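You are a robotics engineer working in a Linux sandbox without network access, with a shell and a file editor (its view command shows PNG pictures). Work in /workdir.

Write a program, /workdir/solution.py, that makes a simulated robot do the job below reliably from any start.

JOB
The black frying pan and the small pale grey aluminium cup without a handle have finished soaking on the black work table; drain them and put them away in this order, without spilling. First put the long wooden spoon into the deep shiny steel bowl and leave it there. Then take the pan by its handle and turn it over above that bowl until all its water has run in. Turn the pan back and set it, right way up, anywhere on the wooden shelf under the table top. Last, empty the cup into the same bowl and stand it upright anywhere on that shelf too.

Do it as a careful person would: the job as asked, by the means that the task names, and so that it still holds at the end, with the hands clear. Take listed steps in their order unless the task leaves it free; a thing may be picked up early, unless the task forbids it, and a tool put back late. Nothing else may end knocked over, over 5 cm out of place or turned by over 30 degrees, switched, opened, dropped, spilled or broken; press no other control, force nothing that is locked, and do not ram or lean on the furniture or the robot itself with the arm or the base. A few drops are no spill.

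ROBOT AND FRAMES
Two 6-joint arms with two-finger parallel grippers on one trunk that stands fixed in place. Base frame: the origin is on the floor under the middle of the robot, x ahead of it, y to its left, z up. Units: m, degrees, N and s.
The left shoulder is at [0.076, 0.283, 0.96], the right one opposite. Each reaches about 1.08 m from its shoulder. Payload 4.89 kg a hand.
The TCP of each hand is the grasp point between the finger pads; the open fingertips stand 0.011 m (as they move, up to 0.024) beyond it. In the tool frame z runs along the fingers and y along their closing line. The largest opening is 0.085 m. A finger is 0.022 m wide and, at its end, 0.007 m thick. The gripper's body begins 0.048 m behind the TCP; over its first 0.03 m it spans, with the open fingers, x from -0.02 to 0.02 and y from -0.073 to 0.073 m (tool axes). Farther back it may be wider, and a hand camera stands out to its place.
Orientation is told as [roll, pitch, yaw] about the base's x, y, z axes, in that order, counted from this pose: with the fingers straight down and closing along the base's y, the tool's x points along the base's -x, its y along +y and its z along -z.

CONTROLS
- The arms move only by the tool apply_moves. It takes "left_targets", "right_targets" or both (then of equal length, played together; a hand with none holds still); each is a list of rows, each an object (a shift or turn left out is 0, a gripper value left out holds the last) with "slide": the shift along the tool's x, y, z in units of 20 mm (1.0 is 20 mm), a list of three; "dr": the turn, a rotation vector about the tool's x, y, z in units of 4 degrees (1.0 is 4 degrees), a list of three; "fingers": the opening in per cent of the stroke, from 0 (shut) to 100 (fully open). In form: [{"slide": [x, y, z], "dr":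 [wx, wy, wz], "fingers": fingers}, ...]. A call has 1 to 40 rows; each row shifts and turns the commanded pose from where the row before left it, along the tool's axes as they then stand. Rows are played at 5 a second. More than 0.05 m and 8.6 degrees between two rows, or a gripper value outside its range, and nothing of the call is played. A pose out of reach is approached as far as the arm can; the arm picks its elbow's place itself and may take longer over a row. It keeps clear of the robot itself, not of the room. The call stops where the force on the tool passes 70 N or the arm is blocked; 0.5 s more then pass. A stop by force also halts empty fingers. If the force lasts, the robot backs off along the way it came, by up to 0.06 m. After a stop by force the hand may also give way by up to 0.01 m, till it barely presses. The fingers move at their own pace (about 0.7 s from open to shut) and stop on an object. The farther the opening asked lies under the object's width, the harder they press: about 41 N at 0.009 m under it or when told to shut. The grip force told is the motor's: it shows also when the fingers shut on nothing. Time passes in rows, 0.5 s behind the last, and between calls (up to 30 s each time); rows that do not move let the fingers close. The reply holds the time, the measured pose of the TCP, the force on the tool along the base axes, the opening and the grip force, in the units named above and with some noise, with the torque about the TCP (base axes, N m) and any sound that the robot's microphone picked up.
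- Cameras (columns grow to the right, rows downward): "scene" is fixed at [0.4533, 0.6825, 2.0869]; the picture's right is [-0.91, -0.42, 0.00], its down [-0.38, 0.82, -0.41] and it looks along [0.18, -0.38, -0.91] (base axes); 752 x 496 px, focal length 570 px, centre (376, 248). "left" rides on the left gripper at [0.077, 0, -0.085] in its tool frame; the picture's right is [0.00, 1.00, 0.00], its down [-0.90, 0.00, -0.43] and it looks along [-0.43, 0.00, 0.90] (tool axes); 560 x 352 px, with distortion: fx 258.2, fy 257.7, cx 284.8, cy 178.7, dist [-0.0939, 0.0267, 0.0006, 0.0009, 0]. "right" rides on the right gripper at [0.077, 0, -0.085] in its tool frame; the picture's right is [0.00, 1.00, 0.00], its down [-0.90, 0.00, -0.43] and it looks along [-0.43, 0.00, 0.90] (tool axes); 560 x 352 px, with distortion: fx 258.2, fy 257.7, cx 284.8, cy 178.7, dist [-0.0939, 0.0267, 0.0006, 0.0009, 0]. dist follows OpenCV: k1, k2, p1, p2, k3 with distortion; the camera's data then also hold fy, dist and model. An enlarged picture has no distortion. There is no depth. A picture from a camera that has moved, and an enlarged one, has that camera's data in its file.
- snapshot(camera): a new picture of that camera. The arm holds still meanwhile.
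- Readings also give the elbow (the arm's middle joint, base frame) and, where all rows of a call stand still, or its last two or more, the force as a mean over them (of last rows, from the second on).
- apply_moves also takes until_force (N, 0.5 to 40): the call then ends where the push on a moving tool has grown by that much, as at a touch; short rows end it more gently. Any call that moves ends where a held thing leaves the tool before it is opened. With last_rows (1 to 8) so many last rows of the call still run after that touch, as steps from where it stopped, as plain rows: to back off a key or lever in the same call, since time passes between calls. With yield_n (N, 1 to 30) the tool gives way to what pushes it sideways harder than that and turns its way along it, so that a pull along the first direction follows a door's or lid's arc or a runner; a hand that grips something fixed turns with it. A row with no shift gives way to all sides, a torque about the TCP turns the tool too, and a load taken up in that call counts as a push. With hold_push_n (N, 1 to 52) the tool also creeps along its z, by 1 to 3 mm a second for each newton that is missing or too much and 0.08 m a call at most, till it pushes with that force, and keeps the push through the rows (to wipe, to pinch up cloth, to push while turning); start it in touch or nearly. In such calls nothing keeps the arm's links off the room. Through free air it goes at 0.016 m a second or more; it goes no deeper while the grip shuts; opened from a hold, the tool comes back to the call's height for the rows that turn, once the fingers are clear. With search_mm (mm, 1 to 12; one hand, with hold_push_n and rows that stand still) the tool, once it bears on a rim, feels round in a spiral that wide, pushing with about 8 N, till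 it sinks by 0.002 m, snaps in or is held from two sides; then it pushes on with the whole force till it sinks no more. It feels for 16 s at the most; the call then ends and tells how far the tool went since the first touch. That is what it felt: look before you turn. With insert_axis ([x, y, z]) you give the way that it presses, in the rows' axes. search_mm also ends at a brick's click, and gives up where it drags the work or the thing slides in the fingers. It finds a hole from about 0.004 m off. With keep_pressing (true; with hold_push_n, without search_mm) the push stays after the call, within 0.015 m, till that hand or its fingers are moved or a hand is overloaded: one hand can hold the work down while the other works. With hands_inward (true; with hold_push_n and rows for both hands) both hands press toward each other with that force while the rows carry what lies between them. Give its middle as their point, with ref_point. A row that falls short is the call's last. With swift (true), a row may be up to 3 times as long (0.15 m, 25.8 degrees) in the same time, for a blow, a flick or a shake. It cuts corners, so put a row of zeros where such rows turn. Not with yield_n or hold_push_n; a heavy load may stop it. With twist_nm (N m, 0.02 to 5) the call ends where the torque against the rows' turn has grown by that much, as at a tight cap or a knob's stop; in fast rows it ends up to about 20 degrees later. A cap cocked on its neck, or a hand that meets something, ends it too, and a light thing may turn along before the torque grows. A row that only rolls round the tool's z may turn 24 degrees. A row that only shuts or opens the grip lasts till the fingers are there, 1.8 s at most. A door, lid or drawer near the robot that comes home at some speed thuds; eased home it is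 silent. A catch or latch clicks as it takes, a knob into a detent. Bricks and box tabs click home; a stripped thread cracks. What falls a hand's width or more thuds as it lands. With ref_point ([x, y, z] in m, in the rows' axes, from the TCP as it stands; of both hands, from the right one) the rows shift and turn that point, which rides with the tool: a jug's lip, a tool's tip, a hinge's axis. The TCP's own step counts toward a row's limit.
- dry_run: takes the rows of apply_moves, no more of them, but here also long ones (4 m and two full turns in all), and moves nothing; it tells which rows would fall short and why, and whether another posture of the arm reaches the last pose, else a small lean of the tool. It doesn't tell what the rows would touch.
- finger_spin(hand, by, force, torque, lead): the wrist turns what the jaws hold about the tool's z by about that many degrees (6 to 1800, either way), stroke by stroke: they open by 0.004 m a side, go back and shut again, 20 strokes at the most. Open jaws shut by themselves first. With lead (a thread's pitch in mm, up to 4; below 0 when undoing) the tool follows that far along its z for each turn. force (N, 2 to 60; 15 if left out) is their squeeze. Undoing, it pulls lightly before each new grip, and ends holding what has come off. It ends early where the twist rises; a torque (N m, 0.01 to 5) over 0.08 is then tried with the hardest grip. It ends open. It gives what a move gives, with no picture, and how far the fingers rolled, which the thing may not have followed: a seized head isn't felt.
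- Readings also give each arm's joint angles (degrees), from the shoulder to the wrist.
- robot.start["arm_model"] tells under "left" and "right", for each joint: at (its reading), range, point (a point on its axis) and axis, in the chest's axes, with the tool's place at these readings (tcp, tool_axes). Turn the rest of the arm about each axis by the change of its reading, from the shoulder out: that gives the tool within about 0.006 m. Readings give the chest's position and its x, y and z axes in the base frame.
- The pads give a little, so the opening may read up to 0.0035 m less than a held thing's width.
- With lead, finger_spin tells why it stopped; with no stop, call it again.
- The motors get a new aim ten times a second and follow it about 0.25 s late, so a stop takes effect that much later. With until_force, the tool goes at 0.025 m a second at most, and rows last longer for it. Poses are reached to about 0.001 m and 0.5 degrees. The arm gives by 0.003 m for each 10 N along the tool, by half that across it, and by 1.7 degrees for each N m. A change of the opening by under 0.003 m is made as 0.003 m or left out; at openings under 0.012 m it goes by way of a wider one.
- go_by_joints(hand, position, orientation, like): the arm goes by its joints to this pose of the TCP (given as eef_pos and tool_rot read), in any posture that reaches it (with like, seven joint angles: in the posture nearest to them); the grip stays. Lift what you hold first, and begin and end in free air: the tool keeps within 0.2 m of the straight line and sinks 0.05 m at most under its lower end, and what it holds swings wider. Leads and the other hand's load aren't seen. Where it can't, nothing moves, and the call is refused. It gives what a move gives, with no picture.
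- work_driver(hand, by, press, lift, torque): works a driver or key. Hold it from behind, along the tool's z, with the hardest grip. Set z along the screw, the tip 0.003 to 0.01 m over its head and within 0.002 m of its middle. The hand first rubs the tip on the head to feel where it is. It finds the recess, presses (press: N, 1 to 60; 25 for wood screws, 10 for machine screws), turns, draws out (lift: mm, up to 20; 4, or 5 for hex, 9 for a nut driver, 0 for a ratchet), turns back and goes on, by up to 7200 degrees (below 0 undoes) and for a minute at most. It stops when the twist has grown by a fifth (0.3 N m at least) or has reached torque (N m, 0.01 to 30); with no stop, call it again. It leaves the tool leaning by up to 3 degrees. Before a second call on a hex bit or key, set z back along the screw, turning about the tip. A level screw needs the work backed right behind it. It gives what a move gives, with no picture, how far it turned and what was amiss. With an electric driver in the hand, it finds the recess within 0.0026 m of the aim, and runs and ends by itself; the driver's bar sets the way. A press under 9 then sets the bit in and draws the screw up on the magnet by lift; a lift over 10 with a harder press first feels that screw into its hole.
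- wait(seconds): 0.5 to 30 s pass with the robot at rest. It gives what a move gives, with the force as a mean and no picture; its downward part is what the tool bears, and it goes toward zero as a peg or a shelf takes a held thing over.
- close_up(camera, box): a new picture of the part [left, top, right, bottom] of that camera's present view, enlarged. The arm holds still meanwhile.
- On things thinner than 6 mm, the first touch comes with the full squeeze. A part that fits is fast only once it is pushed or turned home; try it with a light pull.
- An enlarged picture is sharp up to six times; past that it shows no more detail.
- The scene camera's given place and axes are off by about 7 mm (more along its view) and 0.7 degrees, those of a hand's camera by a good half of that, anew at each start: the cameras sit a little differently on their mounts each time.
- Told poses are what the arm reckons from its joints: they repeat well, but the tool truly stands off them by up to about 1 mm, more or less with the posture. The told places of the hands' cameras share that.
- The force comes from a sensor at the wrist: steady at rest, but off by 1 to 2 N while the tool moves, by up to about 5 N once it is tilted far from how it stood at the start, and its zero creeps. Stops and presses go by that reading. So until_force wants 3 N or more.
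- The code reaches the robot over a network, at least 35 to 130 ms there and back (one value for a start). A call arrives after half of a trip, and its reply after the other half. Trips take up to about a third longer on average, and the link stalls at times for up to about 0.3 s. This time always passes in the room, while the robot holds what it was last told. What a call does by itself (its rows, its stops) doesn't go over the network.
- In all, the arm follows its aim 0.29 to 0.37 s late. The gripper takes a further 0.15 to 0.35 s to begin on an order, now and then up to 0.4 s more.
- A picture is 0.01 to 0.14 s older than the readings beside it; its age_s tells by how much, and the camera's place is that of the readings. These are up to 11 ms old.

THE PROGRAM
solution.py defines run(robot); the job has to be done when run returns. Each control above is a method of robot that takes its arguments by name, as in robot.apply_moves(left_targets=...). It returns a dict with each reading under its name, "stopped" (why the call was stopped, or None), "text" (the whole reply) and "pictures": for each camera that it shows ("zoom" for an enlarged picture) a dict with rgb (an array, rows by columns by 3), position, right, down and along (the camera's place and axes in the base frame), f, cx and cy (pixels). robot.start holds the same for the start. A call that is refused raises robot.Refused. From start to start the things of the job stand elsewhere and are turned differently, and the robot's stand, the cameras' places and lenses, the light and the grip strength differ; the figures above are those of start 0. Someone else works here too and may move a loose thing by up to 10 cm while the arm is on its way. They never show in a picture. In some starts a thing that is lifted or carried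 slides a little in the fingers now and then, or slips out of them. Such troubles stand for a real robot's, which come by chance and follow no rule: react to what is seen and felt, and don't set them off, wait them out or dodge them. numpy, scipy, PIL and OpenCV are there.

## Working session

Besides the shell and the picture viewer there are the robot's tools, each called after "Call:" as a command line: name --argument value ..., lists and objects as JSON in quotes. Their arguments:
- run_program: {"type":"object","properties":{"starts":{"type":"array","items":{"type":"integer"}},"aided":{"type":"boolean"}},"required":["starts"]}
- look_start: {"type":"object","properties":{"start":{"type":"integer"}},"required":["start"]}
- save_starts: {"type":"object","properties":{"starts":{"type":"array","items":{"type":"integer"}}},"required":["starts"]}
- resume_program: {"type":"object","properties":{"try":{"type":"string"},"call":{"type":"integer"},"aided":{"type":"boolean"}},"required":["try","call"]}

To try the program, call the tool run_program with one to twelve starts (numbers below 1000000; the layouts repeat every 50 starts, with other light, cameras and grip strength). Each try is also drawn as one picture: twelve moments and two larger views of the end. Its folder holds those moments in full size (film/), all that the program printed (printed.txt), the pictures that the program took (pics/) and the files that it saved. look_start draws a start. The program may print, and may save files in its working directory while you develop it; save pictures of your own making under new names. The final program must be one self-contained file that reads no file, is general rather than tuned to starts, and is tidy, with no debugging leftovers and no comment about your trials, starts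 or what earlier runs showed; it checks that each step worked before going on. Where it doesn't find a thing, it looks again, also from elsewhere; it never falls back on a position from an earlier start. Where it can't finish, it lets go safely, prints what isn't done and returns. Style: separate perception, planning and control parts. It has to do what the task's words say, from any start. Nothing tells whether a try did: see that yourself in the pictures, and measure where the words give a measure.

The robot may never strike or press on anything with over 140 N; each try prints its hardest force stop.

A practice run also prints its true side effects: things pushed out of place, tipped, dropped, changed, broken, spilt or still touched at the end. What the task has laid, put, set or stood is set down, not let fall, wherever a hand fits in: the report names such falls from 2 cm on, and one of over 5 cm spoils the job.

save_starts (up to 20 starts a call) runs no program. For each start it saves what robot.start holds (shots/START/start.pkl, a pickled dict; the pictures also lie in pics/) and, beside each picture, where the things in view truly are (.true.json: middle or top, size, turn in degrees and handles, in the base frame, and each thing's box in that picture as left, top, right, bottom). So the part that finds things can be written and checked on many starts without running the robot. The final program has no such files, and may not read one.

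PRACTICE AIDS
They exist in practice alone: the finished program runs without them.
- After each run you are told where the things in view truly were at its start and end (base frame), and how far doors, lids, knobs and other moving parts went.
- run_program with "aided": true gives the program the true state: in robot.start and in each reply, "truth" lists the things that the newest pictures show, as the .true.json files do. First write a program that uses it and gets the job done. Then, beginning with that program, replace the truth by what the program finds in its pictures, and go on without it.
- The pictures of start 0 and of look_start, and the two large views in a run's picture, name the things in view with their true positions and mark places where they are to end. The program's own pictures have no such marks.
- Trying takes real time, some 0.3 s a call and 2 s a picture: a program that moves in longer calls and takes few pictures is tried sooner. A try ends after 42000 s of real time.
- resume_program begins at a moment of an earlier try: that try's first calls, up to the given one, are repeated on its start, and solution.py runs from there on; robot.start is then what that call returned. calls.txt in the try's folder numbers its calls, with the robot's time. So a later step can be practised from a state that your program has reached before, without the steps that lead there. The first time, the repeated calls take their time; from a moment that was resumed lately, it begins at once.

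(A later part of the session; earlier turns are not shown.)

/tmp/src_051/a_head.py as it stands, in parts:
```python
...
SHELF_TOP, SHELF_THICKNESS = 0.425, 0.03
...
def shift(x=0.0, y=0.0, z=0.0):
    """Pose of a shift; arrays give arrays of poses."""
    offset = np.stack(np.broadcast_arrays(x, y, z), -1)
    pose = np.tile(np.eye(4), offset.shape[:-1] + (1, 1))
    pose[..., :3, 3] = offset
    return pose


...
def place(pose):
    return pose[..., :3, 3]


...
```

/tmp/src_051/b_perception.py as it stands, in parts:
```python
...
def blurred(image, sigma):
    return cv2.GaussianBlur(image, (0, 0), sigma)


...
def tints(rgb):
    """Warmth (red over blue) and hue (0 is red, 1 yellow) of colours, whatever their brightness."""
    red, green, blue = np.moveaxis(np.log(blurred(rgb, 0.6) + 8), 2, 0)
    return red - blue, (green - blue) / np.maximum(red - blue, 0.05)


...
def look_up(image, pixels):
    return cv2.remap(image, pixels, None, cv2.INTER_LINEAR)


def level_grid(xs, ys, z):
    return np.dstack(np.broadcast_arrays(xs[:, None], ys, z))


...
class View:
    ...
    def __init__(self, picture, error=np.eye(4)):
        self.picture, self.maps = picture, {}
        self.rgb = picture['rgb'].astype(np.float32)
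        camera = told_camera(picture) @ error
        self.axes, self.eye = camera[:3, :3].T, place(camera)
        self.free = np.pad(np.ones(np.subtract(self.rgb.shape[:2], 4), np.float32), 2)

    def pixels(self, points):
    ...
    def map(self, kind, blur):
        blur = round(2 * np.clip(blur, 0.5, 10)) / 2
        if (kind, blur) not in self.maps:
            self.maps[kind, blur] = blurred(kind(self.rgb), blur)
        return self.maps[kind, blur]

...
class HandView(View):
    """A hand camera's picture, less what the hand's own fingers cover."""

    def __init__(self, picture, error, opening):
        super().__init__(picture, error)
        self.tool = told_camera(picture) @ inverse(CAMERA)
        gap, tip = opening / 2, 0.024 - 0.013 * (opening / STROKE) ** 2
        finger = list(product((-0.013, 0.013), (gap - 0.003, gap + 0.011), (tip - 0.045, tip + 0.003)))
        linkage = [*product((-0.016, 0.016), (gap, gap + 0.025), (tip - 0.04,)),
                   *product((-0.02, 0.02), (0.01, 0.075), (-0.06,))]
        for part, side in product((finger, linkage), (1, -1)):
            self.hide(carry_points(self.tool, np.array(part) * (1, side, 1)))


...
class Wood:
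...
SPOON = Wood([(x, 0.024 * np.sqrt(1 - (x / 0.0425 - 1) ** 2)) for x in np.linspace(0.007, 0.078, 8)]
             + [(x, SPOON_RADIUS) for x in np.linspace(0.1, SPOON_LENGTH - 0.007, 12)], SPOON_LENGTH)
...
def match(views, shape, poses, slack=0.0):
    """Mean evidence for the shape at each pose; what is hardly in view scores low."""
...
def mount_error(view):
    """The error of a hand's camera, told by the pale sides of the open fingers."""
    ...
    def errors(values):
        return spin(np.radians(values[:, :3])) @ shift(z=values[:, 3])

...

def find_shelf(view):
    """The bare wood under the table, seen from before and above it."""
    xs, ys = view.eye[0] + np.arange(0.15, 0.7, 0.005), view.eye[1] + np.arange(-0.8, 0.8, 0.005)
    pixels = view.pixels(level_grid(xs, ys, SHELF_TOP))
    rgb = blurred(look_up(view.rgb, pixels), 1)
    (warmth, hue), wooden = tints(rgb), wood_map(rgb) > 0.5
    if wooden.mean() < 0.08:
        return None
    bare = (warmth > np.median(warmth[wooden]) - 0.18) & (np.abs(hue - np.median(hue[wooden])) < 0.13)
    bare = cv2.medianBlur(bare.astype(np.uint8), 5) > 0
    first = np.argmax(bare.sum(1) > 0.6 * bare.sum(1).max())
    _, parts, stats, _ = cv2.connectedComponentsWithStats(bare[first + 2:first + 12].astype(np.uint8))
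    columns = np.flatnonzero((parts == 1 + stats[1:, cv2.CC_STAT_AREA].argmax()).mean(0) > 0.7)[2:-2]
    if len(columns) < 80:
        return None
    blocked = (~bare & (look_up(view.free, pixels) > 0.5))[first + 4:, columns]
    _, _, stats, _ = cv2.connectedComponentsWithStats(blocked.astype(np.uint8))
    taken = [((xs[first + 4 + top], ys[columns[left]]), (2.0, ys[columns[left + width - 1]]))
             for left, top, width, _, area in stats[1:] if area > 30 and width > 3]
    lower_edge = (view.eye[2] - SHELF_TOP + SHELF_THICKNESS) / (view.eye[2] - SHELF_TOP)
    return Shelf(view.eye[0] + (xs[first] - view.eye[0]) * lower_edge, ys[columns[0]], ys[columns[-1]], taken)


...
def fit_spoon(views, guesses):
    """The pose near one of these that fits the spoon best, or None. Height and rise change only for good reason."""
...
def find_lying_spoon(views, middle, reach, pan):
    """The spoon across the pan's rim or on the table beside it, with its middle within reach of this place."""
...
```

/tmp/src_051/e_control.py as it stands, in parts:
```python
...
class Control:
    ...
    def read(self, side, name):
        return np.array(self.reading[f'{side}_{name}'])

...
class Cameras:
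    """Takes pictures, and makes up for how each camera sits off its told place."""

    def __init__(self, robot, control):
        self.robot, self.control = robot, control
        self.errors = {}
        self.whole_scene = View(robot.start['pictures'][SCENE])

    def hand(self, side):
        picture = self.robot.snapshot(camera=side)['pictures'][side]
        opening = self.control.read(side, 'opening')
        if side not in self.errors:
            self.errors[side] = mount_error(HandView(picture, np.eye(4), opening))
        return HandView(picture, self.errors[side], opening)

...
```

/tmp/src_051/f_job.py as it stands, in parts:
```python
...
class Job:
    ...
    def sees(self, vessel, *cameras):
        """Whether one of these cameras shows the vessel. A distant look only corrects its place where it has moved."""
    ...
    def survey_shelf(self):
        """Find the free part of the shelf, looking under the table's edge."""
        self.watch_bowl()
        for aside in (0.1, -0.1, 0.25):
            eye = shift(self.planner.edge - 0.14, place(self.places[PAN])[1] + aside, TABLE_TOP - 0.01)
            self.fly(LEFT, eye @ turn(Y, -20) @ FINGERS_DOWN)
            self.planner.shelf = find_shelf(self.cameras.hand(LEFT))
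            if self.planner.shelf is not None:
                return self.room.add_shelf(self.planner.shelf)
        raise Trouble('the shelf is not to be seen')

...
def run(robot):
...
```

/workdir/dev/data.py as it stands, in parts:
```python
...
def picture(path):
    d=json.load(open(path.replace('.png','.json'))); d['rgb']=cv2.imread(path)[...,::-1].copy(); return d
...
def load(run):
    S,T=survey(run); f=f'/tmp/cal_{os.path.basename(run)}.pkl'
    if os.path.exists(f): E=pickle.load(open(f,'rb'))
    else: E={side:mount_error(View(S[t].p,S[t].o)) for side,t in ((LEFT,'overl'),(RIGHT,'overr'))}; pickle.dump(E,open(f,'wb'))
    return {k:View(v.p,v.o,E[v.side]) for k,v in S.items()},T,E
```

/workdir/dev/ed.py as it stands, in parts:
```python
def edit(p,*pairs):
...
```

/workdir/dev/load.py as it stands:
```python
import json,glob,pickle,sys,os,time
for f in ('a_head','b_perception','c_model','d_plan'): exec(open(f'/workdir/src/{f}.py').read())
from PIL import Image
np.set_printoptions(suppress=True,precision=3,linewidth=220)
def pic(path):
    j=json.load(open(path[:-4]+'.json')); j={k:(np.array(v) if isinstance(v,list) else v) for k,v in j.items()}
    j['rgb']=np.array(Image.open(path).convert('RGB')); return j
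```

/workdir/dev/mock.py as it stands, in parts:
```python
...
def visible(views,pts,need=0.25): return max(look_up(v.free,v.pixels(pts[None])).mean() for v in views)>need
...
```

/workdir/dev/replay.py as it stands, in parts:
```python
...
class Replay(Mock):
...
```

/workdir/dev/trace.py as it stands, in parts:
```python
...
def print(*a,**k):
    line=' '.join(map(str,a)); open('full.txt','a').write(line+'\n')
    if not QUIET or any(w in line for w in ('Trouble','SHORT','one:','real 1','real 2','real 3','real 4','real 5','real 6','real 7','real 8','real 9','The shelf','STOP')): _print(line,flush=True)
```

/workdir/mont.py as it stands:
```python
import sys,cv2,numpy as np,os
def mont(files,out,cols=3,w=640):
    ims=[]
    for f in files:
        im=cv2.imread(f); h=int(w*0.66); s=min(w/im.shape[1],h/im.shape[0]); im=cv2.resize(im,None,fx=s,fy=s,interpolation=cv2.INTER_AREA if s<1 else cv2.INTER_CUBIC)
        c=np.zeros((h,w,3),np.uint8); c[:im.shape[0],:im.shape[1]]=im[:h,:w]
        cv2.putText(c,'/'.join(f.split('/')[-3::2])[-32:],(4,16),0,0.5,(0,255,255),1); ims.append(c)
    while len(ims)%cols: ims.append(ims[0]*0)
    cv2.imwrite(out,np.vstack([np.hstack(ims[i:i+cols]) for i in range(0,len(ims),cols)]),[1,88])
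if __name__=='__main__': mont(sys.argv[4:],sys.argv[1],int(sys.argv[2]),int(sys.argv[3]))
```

View /workdir/v/a.jpg

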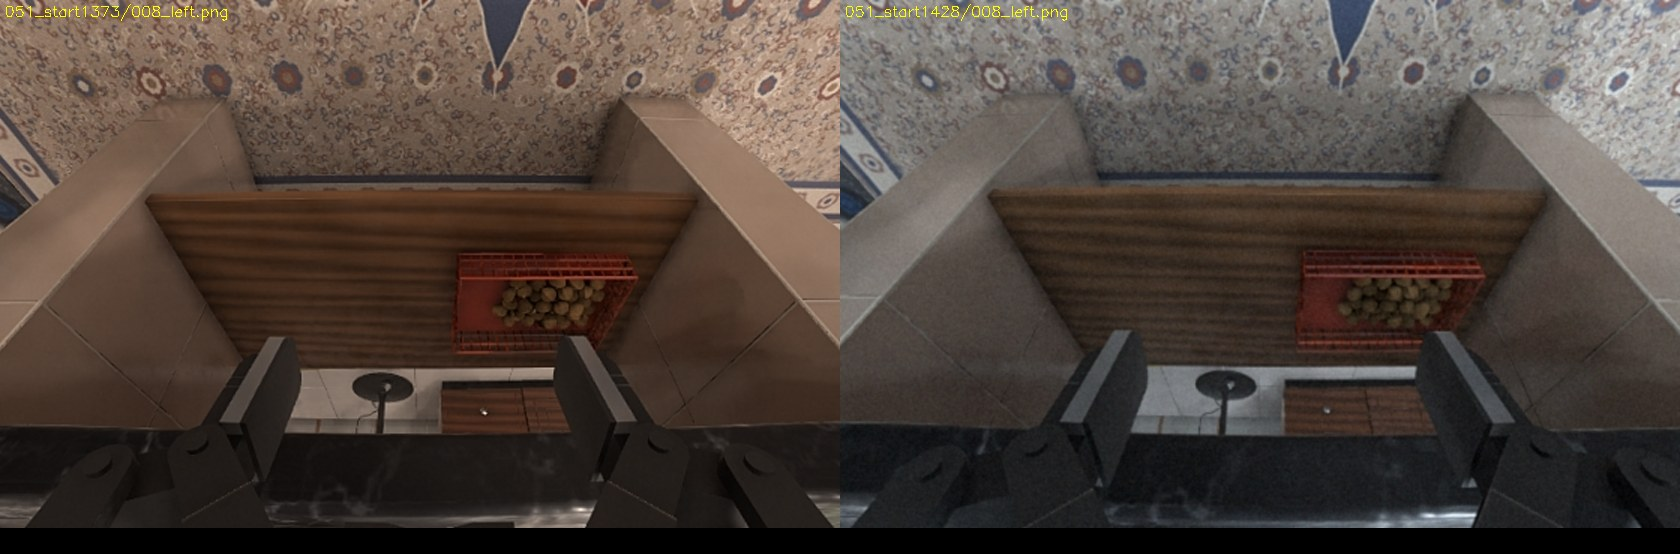

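```bash
cd /workdir; cat > dev/x21.py <<'E'
exec(open('/workdir/dev/load.py').read())
rows=[]
for d in sorted(glob.glob('/workdir/runs/05[01]_*')+glob.glob('/workdir/runs/04[578]_*')+glob.glob('/workdir/runs/027_*')):
    fs=sorted(glob.glob(d+'/pics/*_left.png')); k=int(d.split('start')[1])
    if any(r[0]==k for r in rows): continue
    off={5:.1,33:.1,32:.2}.get(k%50,0)
    f=[f for f in fs if pic(f)['position'][2]<1.06]
    if not f: continue
    v=HandView(pic(f[0]),np.eye(4),0.085); out=[]
    for xs,ys in (((.74,1.0),(.15,.6)),((.55,.66),(.3,.9)),((.75,.95),(-.05,.07))):
        rgb=blurred(look_up(v.rgb,v.pixels(level_grid(np.arange(*xs,.005),off+np.arange(*ys,.005),SHELF_TOP))),1); w,h=tints(rgb)
        out+=[np.percentile(w,5),np.median(w),np.percentile(w,95),np.median(h)]
    v0=HandView(pic(fs[1]),np.eye(4),0.085); c=np.log(v0.rgb+8); m=np.median((c-c[...,1:2]).reshape(-1,3),0)
    rows.append((k,*out,m[0],m[2]))
rows.sort(key=lambda r:r[6])
for r in rows[:5]+rows[18:21]+rows[-8:]: print(f'{r[0]:5d}',' | '.join(' '.join(f'{x:5.2f}' for x in r[i:i+4]) for i in (1,5,9,13)))
print(len(rows))
E
OMP_NUM_THREADS=1 python3 dev/x21.py; grep -n "wood_map\|tints" src/*.py
```

```text
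 1107  0.31  0.37  0.44  0.53 | -0.05 -0.01  0.04  0.05 |  0.02  0.11  0.13  0.49 | -0.10  0.07
  152  0.44  0.49  0.56  0.54 | -0.04 -0.00  0.07  0.08 |  0.04  0.11  0.13  0.46 | -0.08  0.06
 1428  0.37  0.44  0.51  0.50 |  0.02  0.06  0.11  0.44 |  0.09  0.18  0.20  0.44 | -0.05  0.05
 1267  0.38  0.44  0.51  0.52 |  0.02  0.06  0.12  0.59 |  0.09  0.19  0.20  0.46 | -0.06  0.04
   60  0.38  0.45  0.52  0.51 |  0.02  0.06  0.11  0.49 |  0.09  0.19  0.20  0.46 | -0.06  0.05
  101  0.49  0.55  0.62  0.47 |  0.10  0.14  0.20  0.37 |  0.18  0.25  0.26  0.39 |  0.00  0.02
 1056  0.48  0.54  0.61  0.47 |  0.11  0.14  0.19  0.35 |  0.17  0.25  0.27  0.38 |  0.01  0.02
   79  0.64  0.70  0.77  0.55 |  0.12  0.15  0.18  0.55 |  0.17  0.21  0.23  0.49 |  0.00 -0.03
 1214  0.56  0.61  0.68  0.54 |  0.17  0.20  0.25  0.59 |  0.24  0.29  0.30  0.51 |  0.00 -0.05
   82  0.56  0.62  0.69  0.51 |  0.17  0.20  0.24  0.49 |  0.25  0.30  0.32  0.44 |  0.03 -0.03
  525  0.52  0.59  0.66  0.48 |  0.17  0.20  0.25  0.42 |  0.24  0.30  0.32  0.41 |  0.04 -0.02
 1320  0.56  0.61  0.68  0.50 |  0.17  0.20  0.28  0.47 |  0.25  0.30  0.31  0.43 |  0.04 -0.03
  634  0.55  0.62  0.68  0.50 |  0.18  0.21  0.27  0.49 |  0.25  0.32  0.33  0.46 |  0.03 -0.03
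 1000  0.56  0.63  0.70  0.49 |  0.19  0.23  0.29  0.46 |  0.27  0.32  0.34  0.44 |  0.05 -0.04
 1481  0.58  0.64  0.71  0.51 |  0.20  0.23  0.28  0.52 |  0.27  0.32  0.34  0.47 |  0.04 -0.06
 1373  0.68  0.74  0.81  0.48 |  0.30  0.34  0.42  0.44 |  0.37  0.43  0.45  0.43 |  0.11 -0.08
37
src/b_perception.py:17:def tints(rgb):
src/b_perception.py:23:def wood_map(rgb):
src/b_perception.py:25:    warmth, hue = tints(rgb)
src/b_perception.py:136:        wood = view.map(wood_map, max(slack, 0.0015) * scale)
src/b_perception.py:255:    (warmth, hue), wooden = tints(rgb), wood_map(rgb) > 0.5
src/b_perception.py:343:        return look_up(view.map(wood_map, 0.5) - view.map(wood_map, 0.012 * view.scale(spots)), view.pixels(spots[None]))[0]
```

```bash
cd /workdir; awk '{printf "%s:%s:%s ", $1,$2,substr($4,1,2)}' runs/051_start1373/calls.txt | cut -d' ' -f48-; ls runs/051_start1373/film; python3 mont.py v/a.jpg 4 480 runs/051_start1373/film/0[4-9]*.png runs/051_start1373/film/1*.png; grep -n "View" dev/mock.py | cut -c1-170
```

```text
48:138.2:sn 49:138.4:sn 50:138.5:sn 51:147.3:ap 52:150.7:go 53:155.7:ap 54:160.0:ap 55:160.0:cl 56:164.5:ap 57:165.8:ap 58:167.3:ap 59:168.8:ap 60:172.9:ap 61:175.8:ap 62:175.9:cl 63:183.1:ap 64:189.7:ap 65:189.8:cl 66:194.2:ap 67:194.3:cl 68:194.4:dr 69:203.2:ap 70:211.9:ap 71:214.6:ap 72:216.6:wa 73:223.2:ap 74:229.7:ap 75:231.6:ap 76:235.5:ap 77:239.9:ap 78:246.4:ap 79:252.9:ap 80:255.8:ap 81:259.9:ap 82:261.1:ap 83:263.2:ap 84:265.7:ap 85:270.8:ap 86:274.2:go 87:278.5:ap 88:278.5:sn 89:280.7:ap 90:280.7:sn 91:280.9:sn 92:281.0:sn 93:281.1:cl 94:290.0:ap 95:290.1:sn 96:293.1:ap 97:296.5:ap 98:298.0:ap 99:301.1:ap 100:302.5:ap 101:305.4:ap 102:307.7:ap 103:307.7:sn 104:307.9:sn 105:308.0:sn 106:308.1:cl 107:317.0:ap 108:320.4:go 109:325.4:ap 110:329.7:ap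 111:329.7:cl 112:334.1:ap 113:335.3:ap 114:336.6:ap 115:338.4:ap 116:342.5:ap 117:345.6:ap 118:350.8:ap 119:354.9:ap 120:356.0:ap 121:357.8:ap 122:360.3:ap 123:365.3:ap 124:368.7:go 125:373.0:ap 126:373.0:sn 127:375.4:ap 128:375.5:sn 129:375.6:sn 130:375.8:sn 131:375.9:cl 132:383.6:ap 133:387.1:go 134:392.0:ap 135:396.4:ap 136:396.4:cl 137:400.9:ap 138:402.2:ap 139:403.6:ap 140:405.2:ap 141:409.3:ap 142:412.2:ap 143:417.5:ap 144:421.7:ap 145:422.8:ap 146:424.6:ap 147:427.1:ap 148:432.2:ap 149:435.7:go 150:440.0:ap 151:440.0:sn 152:442.2:ap 153:442.3:sn 154:442.4:sn 155:442.6:sn 156:442.7:cl 157:450.4:ap 158:453.8:go 159:459.0:ap 160:463.3:ap 161:463.3:cl 162:467.8:ap 163:469.1:ap 164:470.4:ap 165:472.1:ap 166:476.2:ap 167:478.9:ap 168:481.8:ap 169:485.9:ap 170:487.1:ap 171:489.1:ap 172:491.6:ap 
00_0s.png
01_32s.png
02_52s.png
03_89s.png
04_113s.png
05_147s.png
06_176s.png
07_230s.png
08_274s.png
09_342s.png
10_409s.png
11_492s.png
```

View /workdir/v/a.jpg

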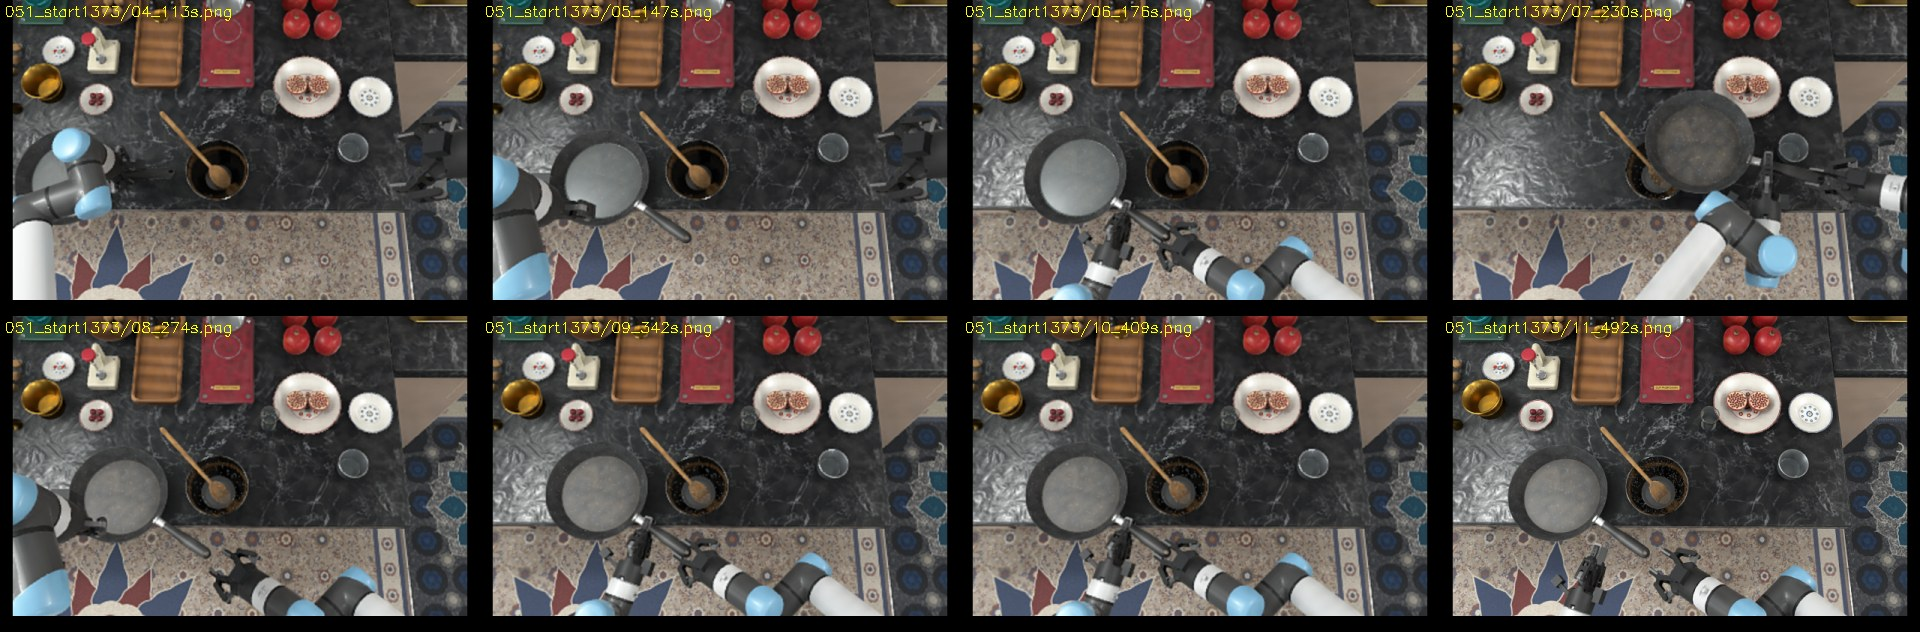

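```bash
cd /workdir; cat > /tmp/e.py <<'E'
exec(open('/workdir/dev/ed.py').read())
edit('/workdir/src/b_perception.py',
 ("def tints(rgb):",'''def colour_cast(rgb):
    """The gains that light and camera give the colours, told by a picture of mostly grey things."""
    tones = np.log(blurred(rgb.astype(np.float32), 1) + 8)
    return np.exp(np.median(tones - tones.mean(2, keepdims=True), axis=(0, 1)))


def tints(rgb):'''),
 ('''    def __init__(self, picture, error, opening):
        super().__init__(picture, error)
''','''    def __init__(self, picture, error, opening, cast=1.0):
        super().__init__(picture, error)
        self.rgb = (self.rgb + 8) / cast - 8
'''),
 ('''"""A hand camera's picture, less what the hand's own fingers cover."""''','''"""A hand camera's picture without its colour cast, less what the hand's own fingers cover."""'''),
 ('def find_shelf(view):\n    """The bare wood under the table, seen from before and above it."""','def find_shelf(view, edge):\n    """The bare wood under the table, seen from before and above its edge; or None."""'),
 ("    if len(columns) < 80:\n","    if len(columns) < 80 or xs[first] < edge + 0.02:\n"))
edit('/workdir/src/e_control.py',
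 ('"""Takes pictures, and makes up for how each camera sits off its told place."""','"""Takes pictures, and makes up for how each camera sits off its told place and tints what it sees."""'),
 ("        self.errors = {}\n","        self.errors, self.casts = {}, {}\n"),
 ("        return HandView(picture, self.errors[side], opening)","            self.casts[side] = colour_cast(picture['rgb'])\n        return HandView(picture, self.errors[side], opening, self.casts[side])"))
edit('/workdir/src/f_job.py',("find_shelf(self.cameras.hand(LEFT))","find_shelf(self.cameras.hand(LEFT), self.planner.edge)"))
E
python3 /tmp/e.py; grep -n "find_shelf\|class Cameras\|HandView" dev/mock.py | cut -c1-150
cat > dev/x22.py <<'E'
exec(open('/workdir/dev/load.py').read())
seen=set()
for d in sorted(glob.glob('/workdir/runs/051_*')+glob.glob('/workdir/runs/04[8]_*')+glob.glob('/workdir/runs/027_*')):
    k=int(d.split('start')[1]); off={5:.1,33:.1,32:.2}.get(k%50,0)
    L=sorted(glob.glob(d+'/pics/*_left.png')); R=sorted(glob.glob(d+'/pics/*_right.png'))
    E={s:mount_error(HandView(pic(f[1]),np.eye(4),0.085)) for s,f in (('l',L),('r',R))}
    C={s:colour_cast(pic(f[1])['rgb']) for s,f in (('l',L),('r',R))}
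    out=[]
    for bal in (0,1):
        V=lambda f,s,o=0.085: HandView(pic(f),E[s],o,C[s] if bal else 1.0)
        r=find_shelf(V(L[2],'l'),0.57); pan=shift(0.73,0.5+off,0.976)
        s=find_lying_spoon([V(L[1],'l'),V(R[1],'r')],(0.71,0.235),(0.135,0.75),pan); f1=fit_spoon.fit
        fs=[]
        for f,o in ((L[4],0.046),(L[5],0.046)):
            s2=fit_spoon([V(f,'l',o)],s[None]); fs.append(f"{fit_spoon.fit:.2f}")
        out.append((f'{r.front:.3f} {r.right-off:.3f} {r.left-off:.3f} n{len(r.taken)} y{min(a[1] for a,b in r.taken)-off:.2f}' if r else 'NONE').ljust(27)+f" sp {f1:.2f} {' '.join(fs)} {(place(s2)-[0.731,0.35+off,0.985])[:2]*1000//1}")
    print(f"{k:5d} cast {np.log(C['l'][0]/C['l'][2]):5.2f} {np.log(C['r'][0]/C['r'][2]):5.2f}",' | '.join(out),flush=True)
E
OMP_NUM_THREADS=1 python3 dev/x22.py
```

```text
144:mount_error=lambda v:np.eye(4); aim_error=lambda v,p:np.eye(4); find_table_edge=lambda v:0.57+M.rng.uniform(-0.002,0.008); find_shelf=lambda v:M.s
   53 cast -0.00  0.08 0.721 0.105 1.070 n1 y0.65  sp 0.61 0.60 0.54 [ 0. -2.] | 0.721 0.105 1.070 n1 y0.65  sp 0.57 0.60 0.54 [ 0. -2.]
   60 cast -0.10 -0.12 0.725 0.111 1.081 n3 y0.65  sp 0.44 0.56 0.49 [0. 0.] | 0.725 0.111 1.081 n1 y0.66  sp 0.59 0.60 0.55 [0. 2.]
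   63 cast -0.02 -0.03 0.718 0.103 1.068 n1 y0.65  sp 0.57 0.55 0.66 [-3. -2.] | 0.718 0.103 1.068 n1 y0.65  sp 0.59 0.55 0.67 [-3. -1.]
   71 cast  0.01  0.06 0.712 0.098 1.063 n1 y0.64  sp 0.61 0.59 0.54 [-2. -1.] | 0.712 0.098 1.063 n1 y0.64  sp 0.57 0.59 0.54 [-2. -1.]
   76 cast -0.08 -0.07 0.723 0.101 1.071 n2 y0.65  sp 0.46 0.56 0.49 [-1. -3.] | 0.723 0.101 1.076 n1 y0.65  sp 0.57 0.60 0.54 [-1. -2.]
   79 cast  0.02  0.06 0.721 0.115 1.075 n1 y0.66  sp 0.60 0.57 0.53 [-1.  0.] | 0.721 0.115 1.075 n1 y0.66  sp 0.58 0.57 0.52 [0. 0.]
   82 cast  0.05  0.04 0.723 0.104 1.074 n1 y0.65  sp 0.57 0.58 0.52 [-2. -6.] | 0.723 0.104 1.069 n1 y0.64  sp 0.54 0.59 0.54 [-2. -7.]
   83 cast -0.03 -0.00 0.718 0.113 1.078 n1 y0.65  sp 0.56 0.60 0.55 [ 0. -1.] | 0.718 0.113 1.078 n1 y0.65  sp 0.58 0.60 0.55 [ 0. -1.]
   85 cast -0.02 -0.02 0.712 0.111 1.071 n1 y0.64  sp 0.54 0.58 0.53 [-1. -2.] | 0.712 0.111 1.071 n1 y0.65  sp 0.56 0.58 0.54 [-1. -1.]
   87 cast -0.04 -0.10 0.721 0.099 1.069 n1 y0.64  sp 0.44 0.59 0.54 [-1. -4.] | 0.721 0.099 1.069 n1 y0.64  sp 0.54 0.60 0.55 [-1. -4.]
  101 cast -0.02 -0.09 0.727 0.098 1.068 n1 y0.65  sp 0.52 0.60 0.50 [-1.  2.] | 0.727 0.098 1.068 n1 y0.65  sp 0.57 0.60 0.53 [-2. -7.]
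  152 cast -0.15 -0.09 0.715 0.111 1.071 n1 y0.65  sp 0.42 0.51 0.44 [ 0. -3.] | 0.715 0.111 1.071 n1 y0.66  sp 0.60 0.60 0.55 [0. 3.]
  204 cast -0.06 -0.13 0.717 0.112 1.072 n1 y0.65  sp 0.49 0.59 0.53 [-1. -1.] | 0.717 0.112 1.072 n1 y0.65  sp 0.59 0.60 0.55 [-1.  1.]
  255 cast  0.04 -0.03 0.716 0.109 1.074 n1 y0.65  sp 0.56 0.58 0.54 [-2.  1.] | 0.716 0.109 1.069 n1 y0.61  sp 0.54 0.59 0.54 [-1.  1.]
  308 cast -0.09 -0.06 0.720 0.106 1.076 n2 y0.65  sp 0.49 0.55 0.48 [-2. -2.] | 0.720 0.106 1.076 n1 y0.65  sp 0.60 0.59 0.54 [-2. -1.]
  359 cast -0.04 -0.06 0.722 0.103 1.073 n3 y0.65  sp 0.49 0.58 0.51 [-2.  6.] | 0.722 0.103 1.073 n1 y0.65  sp 0.55 0.59 0.53 [-2.  5.]
  412 cast -0.03 -0.07 0.721 0.113 1.083 n2 y0.52  sp 0.53 0.54 0.49 [2. 3.] | 0.721 0.113 1.083 n1 y0.65  sp 0.58 0.55 0.51 [2. 4.]
  469 cast  0.00  0.08 0.719 0.107 1.072 n1 y0.66  sp 0.60 0.60 0.54 [-1.  4.] | 0.719 0.107 1.072 n1 y0.65  sp 0.57 0.60 0.54 [0. 3.]
  525 cast  0.05  0.04 0.716 0.120 1.080 n1 y0.66  sp 0.61 0.58 0.54 [ 0. -3.] | 0.716 0.120 1.080 n1 y0.65  sp 0.58 0.58 0.54 [ 0. -4.]
  586 cast  0.00  0.01 0.722 0.107 1.077 n1 y0.65  sp 0.56 0.61 0.55 [ 0. -1.] | 0.722 0.107 1.077 n1 y0.65  sp 0.55 0.60 0.55 [ 0. -1.]
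  634 cast  0.06  0.02 0.719 0.103 1.073 n1 y0.66  sp 0.60 0.59 0.55 [-1. -1.] | 0.724 0.103 1.073 n1 y0.65  sp 0.58 0.60 0.55 [-1. -2.]
  677 cast -0.09 -0.06 0.724 0.110 1.080 n2 y0.65  sp 0.45 0.56 0.49 [ 0. -7.] | 0.724 0.110 1.080 n1 y0.66  sp 0.54 0.59 0.54 [ 0. -6.]
 1000 cast  0.08  0.06 0.720 0.104 1.069 n1 y0.65  sp 0.62 0.59 0.55 [-3.  1.] | 0.720 0.104 1.069 n1 y0.65  sp 0.58 0.60 0.55 [-3.  0.]
 1056 cast -0.01 -0.04 0.725 0.104 1.074 n1 y0.65  sp 0.53 0.58 0.53 [-1.  1.] | 0.725 0.104 1.074 n1 y0.65  sp 0.55 0.58 0.53 [-1.  2.]
 1107 cast -0.18 -0.06 0.716 0.110 1.070 n2 y0.65  sp 0.42 0.44 0.38 [  0. -11.] | 0.716 0.110 1.075 n1 y0.66  sp 0.59 0.61 0.55 [0. 1.]
 1161 cast  0.02  0.00 0.722 0.113 1.083 n2 y0.66  sp 0.60 0.59 0.54 [0. 3.] | 0.722 0.113 1.078 n2 y0.66  sp 0.59 0.59 0.53 [0. 2.]
 1214 cast  0.05  0.01 0.723 0.103 1.068 n1 y0.65  sp 0.61 0.58 0.54 [-1. -1.] | 0.723 0.103 1.068 n1 y0.65  sp 0.59 0.59 0.54 [-1. -1.]
 1267 cast -0.10 -0.13 0.723 0.100 1.070 n2 y0.65  sp 0.45 0.55 0.49 [-3. -6.] | 0.723 0.100 1.070 n2 y0.65  sp 0.60 0.59 0.54 [-3.  1.]
 1320 cast  0.06  0.04 0.717 0.101 1.066 n1 y0.65  sp 0.62 0.59 0.55 [-2. -1.] | 0.717 0.101 1.066 n1 y0.65  sp 0.59 0.60 0.55 [-2. -1.]
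 1373 cast  0.19 -0.09 NONE                        sp 0.52 0.52 0.50 [-2.  6.] | 0.711 0.107 1.067 n1 y0.65  sp 0.57 0.59 0.53 [-2. -3.]
 1428 cast -0.10 -0.11 0.714 0.110 1.075 n2 y0.65  sp 0.43 0.55 0.49 [ 1. -6.] | 0.714 0.110 1.075 n2 y0.66  sp 0.59 0.59 0.55 [ 0. -5.]
 1481 cast  0.09  0.05 0.724 0.106 1.076 n1 y0.66  sp 0.64 0.60 0.54 [-1. -4.] | 0.724 0.106 1.076 n1 y0.66  sp 0.59 0.59 0.54 [ 0. -4.]
 1538 cast  0.01  0.03 0.720 0.105 1.075 n1 y0.65  sp 0.60 0.58 0.54 [-1. -3.] | 0.720 0.105 1.075 n1 y0.65  sp 0.59 0.58 0.54 [-1. -3.]
 1589 cast -0.07 -0.16 0.720 0.108 1.073 n3 y0.64  sp 0.46 0.59 0.53 [-1. -4.] | 0.720 0.108 1.073 n1 y0.65  sp 0.60 0.60 0.56 [-2. -3.]
```

```bash
cd /workdir; sed -i 's/find_shelf=lambda v:M.s/find_shelf=lambda v,e:M.s/' dev/mock.py; cat > dev/stress.py <<'E'
"""Replays runs through the real perception with degraded pictures."""
import sys; a=sys.argv[1:]; __name__='x'
exec(open('/workdir/dev/mock.py').read().split('def visible(views')[0])
exec('from PIL import Image'+open('/workdir/dev/replay.py').read().split('from PIL import Image')[1].split('def pairs')[0])
_pic=pic; rng=np.random.default_rng(0)
KINDS={'same':lambda x:x,'dark':lambda x:x*0.62+rng.normal(0,2,x.shape),'bright':lambda x:x*1.4,'blur':lambda x:cv2.GaussianBlur(x,(0,0),0.9),
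 'grain':lambda x:x+rng.normal(0,4,x.shape),'warm':lambda x:x*[1.12,1,0.88],'cool':lambda x:x*[0.88,1,1.12],'green':lambda x:x*[0.95,1.08,0.95]}
def pic(p):
    j=_pic(p); j['rgb']=np.clip(KINDS[KIND](j['rgb'].astype(float)),0,255).astype(np.uint8); return j
LOG=[]
_fv=find_vessel
def find_vessel(views,V,guess,*k):
    r=_fv(views,V,guess,*k); LOG.append((V.name+('H' if isinstance(views[0],HandView) else 'S')+('low' if place(guess)[2]<0.8 else ''),find_vessel.fit,r)); return r
_fs=fit_spoon; _cg=cup_grip_now; _sb=find_spoon_in_bowl
def find_spoon_in_bowl(*k):
    r=_sb(*k)
    if r is not None: LOG.append(('inbowl',match(k[0],SPOON,r[None])[0],r))
    return r
def cup_grip_now(*k):
    r=_cg(*k); LOG.append(('inhand',cup_grip_now.fit[0],None)); return r
_print=print; said=[]
def print(*k): said.append(' '.join(map(str,k))[:40])
for r_ in a[1:]:
    ref=None
    for KIND in ['same']+a[0].split(','):
        M=Replay(r_); LOG.clear(); said.clear()
        try: run(M)
        except (AssertionError,IndexError) as e: said.append(f'DIVERGED {len(LOG)} {LOG[-1][0]}')
        ref=ref or list(LOG); low={}
        for n,f,r in LOG: low[n]=min(low.get(n,9),f)
        dev=max([(np.linalg.norm(place(x[2])-place(y[2])),x[0]) for x,y in zip(LOG,ref) if x[2] is not None and y[2] is not None and x[0]==y[0]])
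        _print(r_[-4:],KIND.ljust(6),' '.join(f'{n}{f*100:.0f}' for n,f in low.items()),f'dev{dev[0]*1000:.0f}{dev[1]}',[s[:4] if s[:4]=='Done' else s for s in said],flush=True)
E
export OMP_NUM_THREADS=1 OPENBLAS_NUM_THREADS=1; (timeout 560 python3 dev/stress.py dark,bright,blur,grain,warm,green runs/051_start1107 runs/051_start1428 > /tmp/s1.txt 2>&1 &) ; timeout 560 python3 dev/stress.py dark,bright,blur,grain,cool,green runs/051_start1214 runs/051_start1589 > /tmp/s2.txt 2>&1; sleep 5; cat /tmp/s1.txt /tmp/s2.txt | cut -c1-220
```

```text
1107 same   panH30 bowlH26 cupH47 inbowl47 panS44 bowlS36 panHlow23 cupS55 inhand42 cupHlow38 dev0panS ['Done']
1107 dark   panH30 bowlH25 cupH47 inbowl48 panS43 bowlS36 panHlow20 cupS55 inhand39 cupHlow37 dev8inbowl ['Done']
1107 bright panH30 bowlH26 cupH47 inbowl45 panS44 bowlS36 panHlow23 cupS55 inhand40 cupHlow38 dev9inbowl ['Done']
1107 blur   panH29 bowlH25 cupH46 inbowl43 panS44 bowlS35 panHlow22 cupS54 inhand39 cupHlow37 dev5bowlH ['Done']
1107 grain  panH29 bowlH25 cupH46 inbowl49 panS43 bowlS36 panHlow19 cupS55 inhand39 cupHlow37 dev8inbowl ['Done']
1107 warm   panH30 bowlH26 cupH47 inbowl51 panS43 bowlS36 panHlow23 cupS55 inhand40 cupHlow38 dev1inbowl ['Done']
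1107 green  panH30 bowlH26 cupH47 inbowl49 panS43 bowlS36 panHlow23 cupS55 inhand40 cupHlow38 dev3inbowl ['Done']
1428 same   panH28 bowlH25 cupH27 inbowl50 cupS56 panS44 bowlS36 panHlow27 inhand30 cupHlow27 dev0panS ['Done']
1428 dark   panH27 bowlH25 cupH27 inbowl52 cupS56 panS43 bowlS36 panHlow25 inhand30 cupHlow27 dev1panH ['Done']
1428 bright panH28 bowlH25 cupH27 inbowl50 cupS56 panS42 bowlS36 panHlow27 inhand13 cupHlow21 dev3inbowl ['Trouble: the cup is not to be seen', 'DIVERGED 33 cupHlow']
1428 blur   panH26 bowlH24 cupH27 inbowl49 cupS56 panS44 bowlS34 panHlow26 inhand32 cupHlow27 dev3inbowl ['Done']
1428 grain  panH27 bowlH25 cupH27 inbowl51 cupS55 panS42 bowlS35 panHlow25 inhand12 cupHlow27 dev2inbowl ['Trouble: the cup is not to be seen', 'DIVERGED 33 cupHlow']
1428 warm   panH28 bowlH25 cupH27 inbowl52 cupS56 panS43 bowlS36 panHlow27 inhand30 cupHlow27 dev1panS ['Done']
1214 same   panH29 bowlH31 cupH48 inbowl43 panS45 bowlS40 panHlow28 cupS53 inhand38 cupHlow34 dev0panS ['Done']
1214 dark   panH29 bowlH30 cupH48 inbowl46 panS44 bowlS40 panHlow26 cupS54 inhand34 cupHlow33 dev1bowlH ['Done']
1214 bright panH29 bowlH31 cupH48 inbowl43 panS44 bowlS40 panHlow28 cupS53 inhand38 cupHlow34 dev2cupH ['Done']
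1214 blur   panH28 bowlH30 cupH47 inbowl42 panS46 bowlS41 panHlow27 cupS55 inhand38 cupHlow33 dev1inbowl ['Done']
1214 grain  panH28 bowlH30 cupH48 inbowl48 panS44 bowlS40 panHlow25 cupS53 inhand37 cupHlow33 dev1bowlH ['Done']
1214 cool   panH29 bowlH31 cupH48 inbowl41 panS45 bowlS40 panHlow28 cupS53 inhand38 cupHlow34 dev1inbowl ['Done']
1214 green  panH29 bowlH31 cupH48 inbowl44 panS45 bowlS40 panHlow28 cupS53 inhand39 cupHlow34 dev1bowlH ['Done']
1589 same   panH24 bowlH28 cupH43 inbowl47 panS38 bowlS38 panHlow20 cupS53 inhand36 cupHlow35 dev0panS ['Done']
1589 dark   panH23 bowlH27 cupH43 inbowl49 panS38 bowlS39 panHlow17 cupS53 inhand16 cupHlow28 dev1inbowl ['The shelf has taken the pan over, but th', 'DIVERGED 30 cupHlow']
1589 bright panH24 bowlH27 cupH43 inbowl48 panS38 bowlS38 panHlow20 cupS52 inhand36 cupHlow35 dev4inbowl ['Done']
1589 blur   panH24 bowlH26 cupH43 inbowl44 panS40 bowlS36 panHlow20 cupS55 inhand18 cupHlow28 dev3panHlow ['DIVERGED 30 cupHlow']
1589 grain  panH23 bowlH27 cupH43 inbowl49 panS38 bowlS38 panHlow16 cupS52 inhand19 cupHlow28 dev2cupH ['The shelf has taken the pan over, but th', 'DIVERGED 30 cupHlow']
1589 cool   panH24 bowlH27 cupH43 inbowl43 panS38 bowlS39 panHlow20 cupS53 inhand36 cupHlow35 dev1inbowl ['Done']
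1589 green  panH24 bowlH27 cupH43 inbowl49 panS39 bowlS38 panHlow20 cupS53 inhand37 cupHlow35 dev4inbowl ['Done']
```

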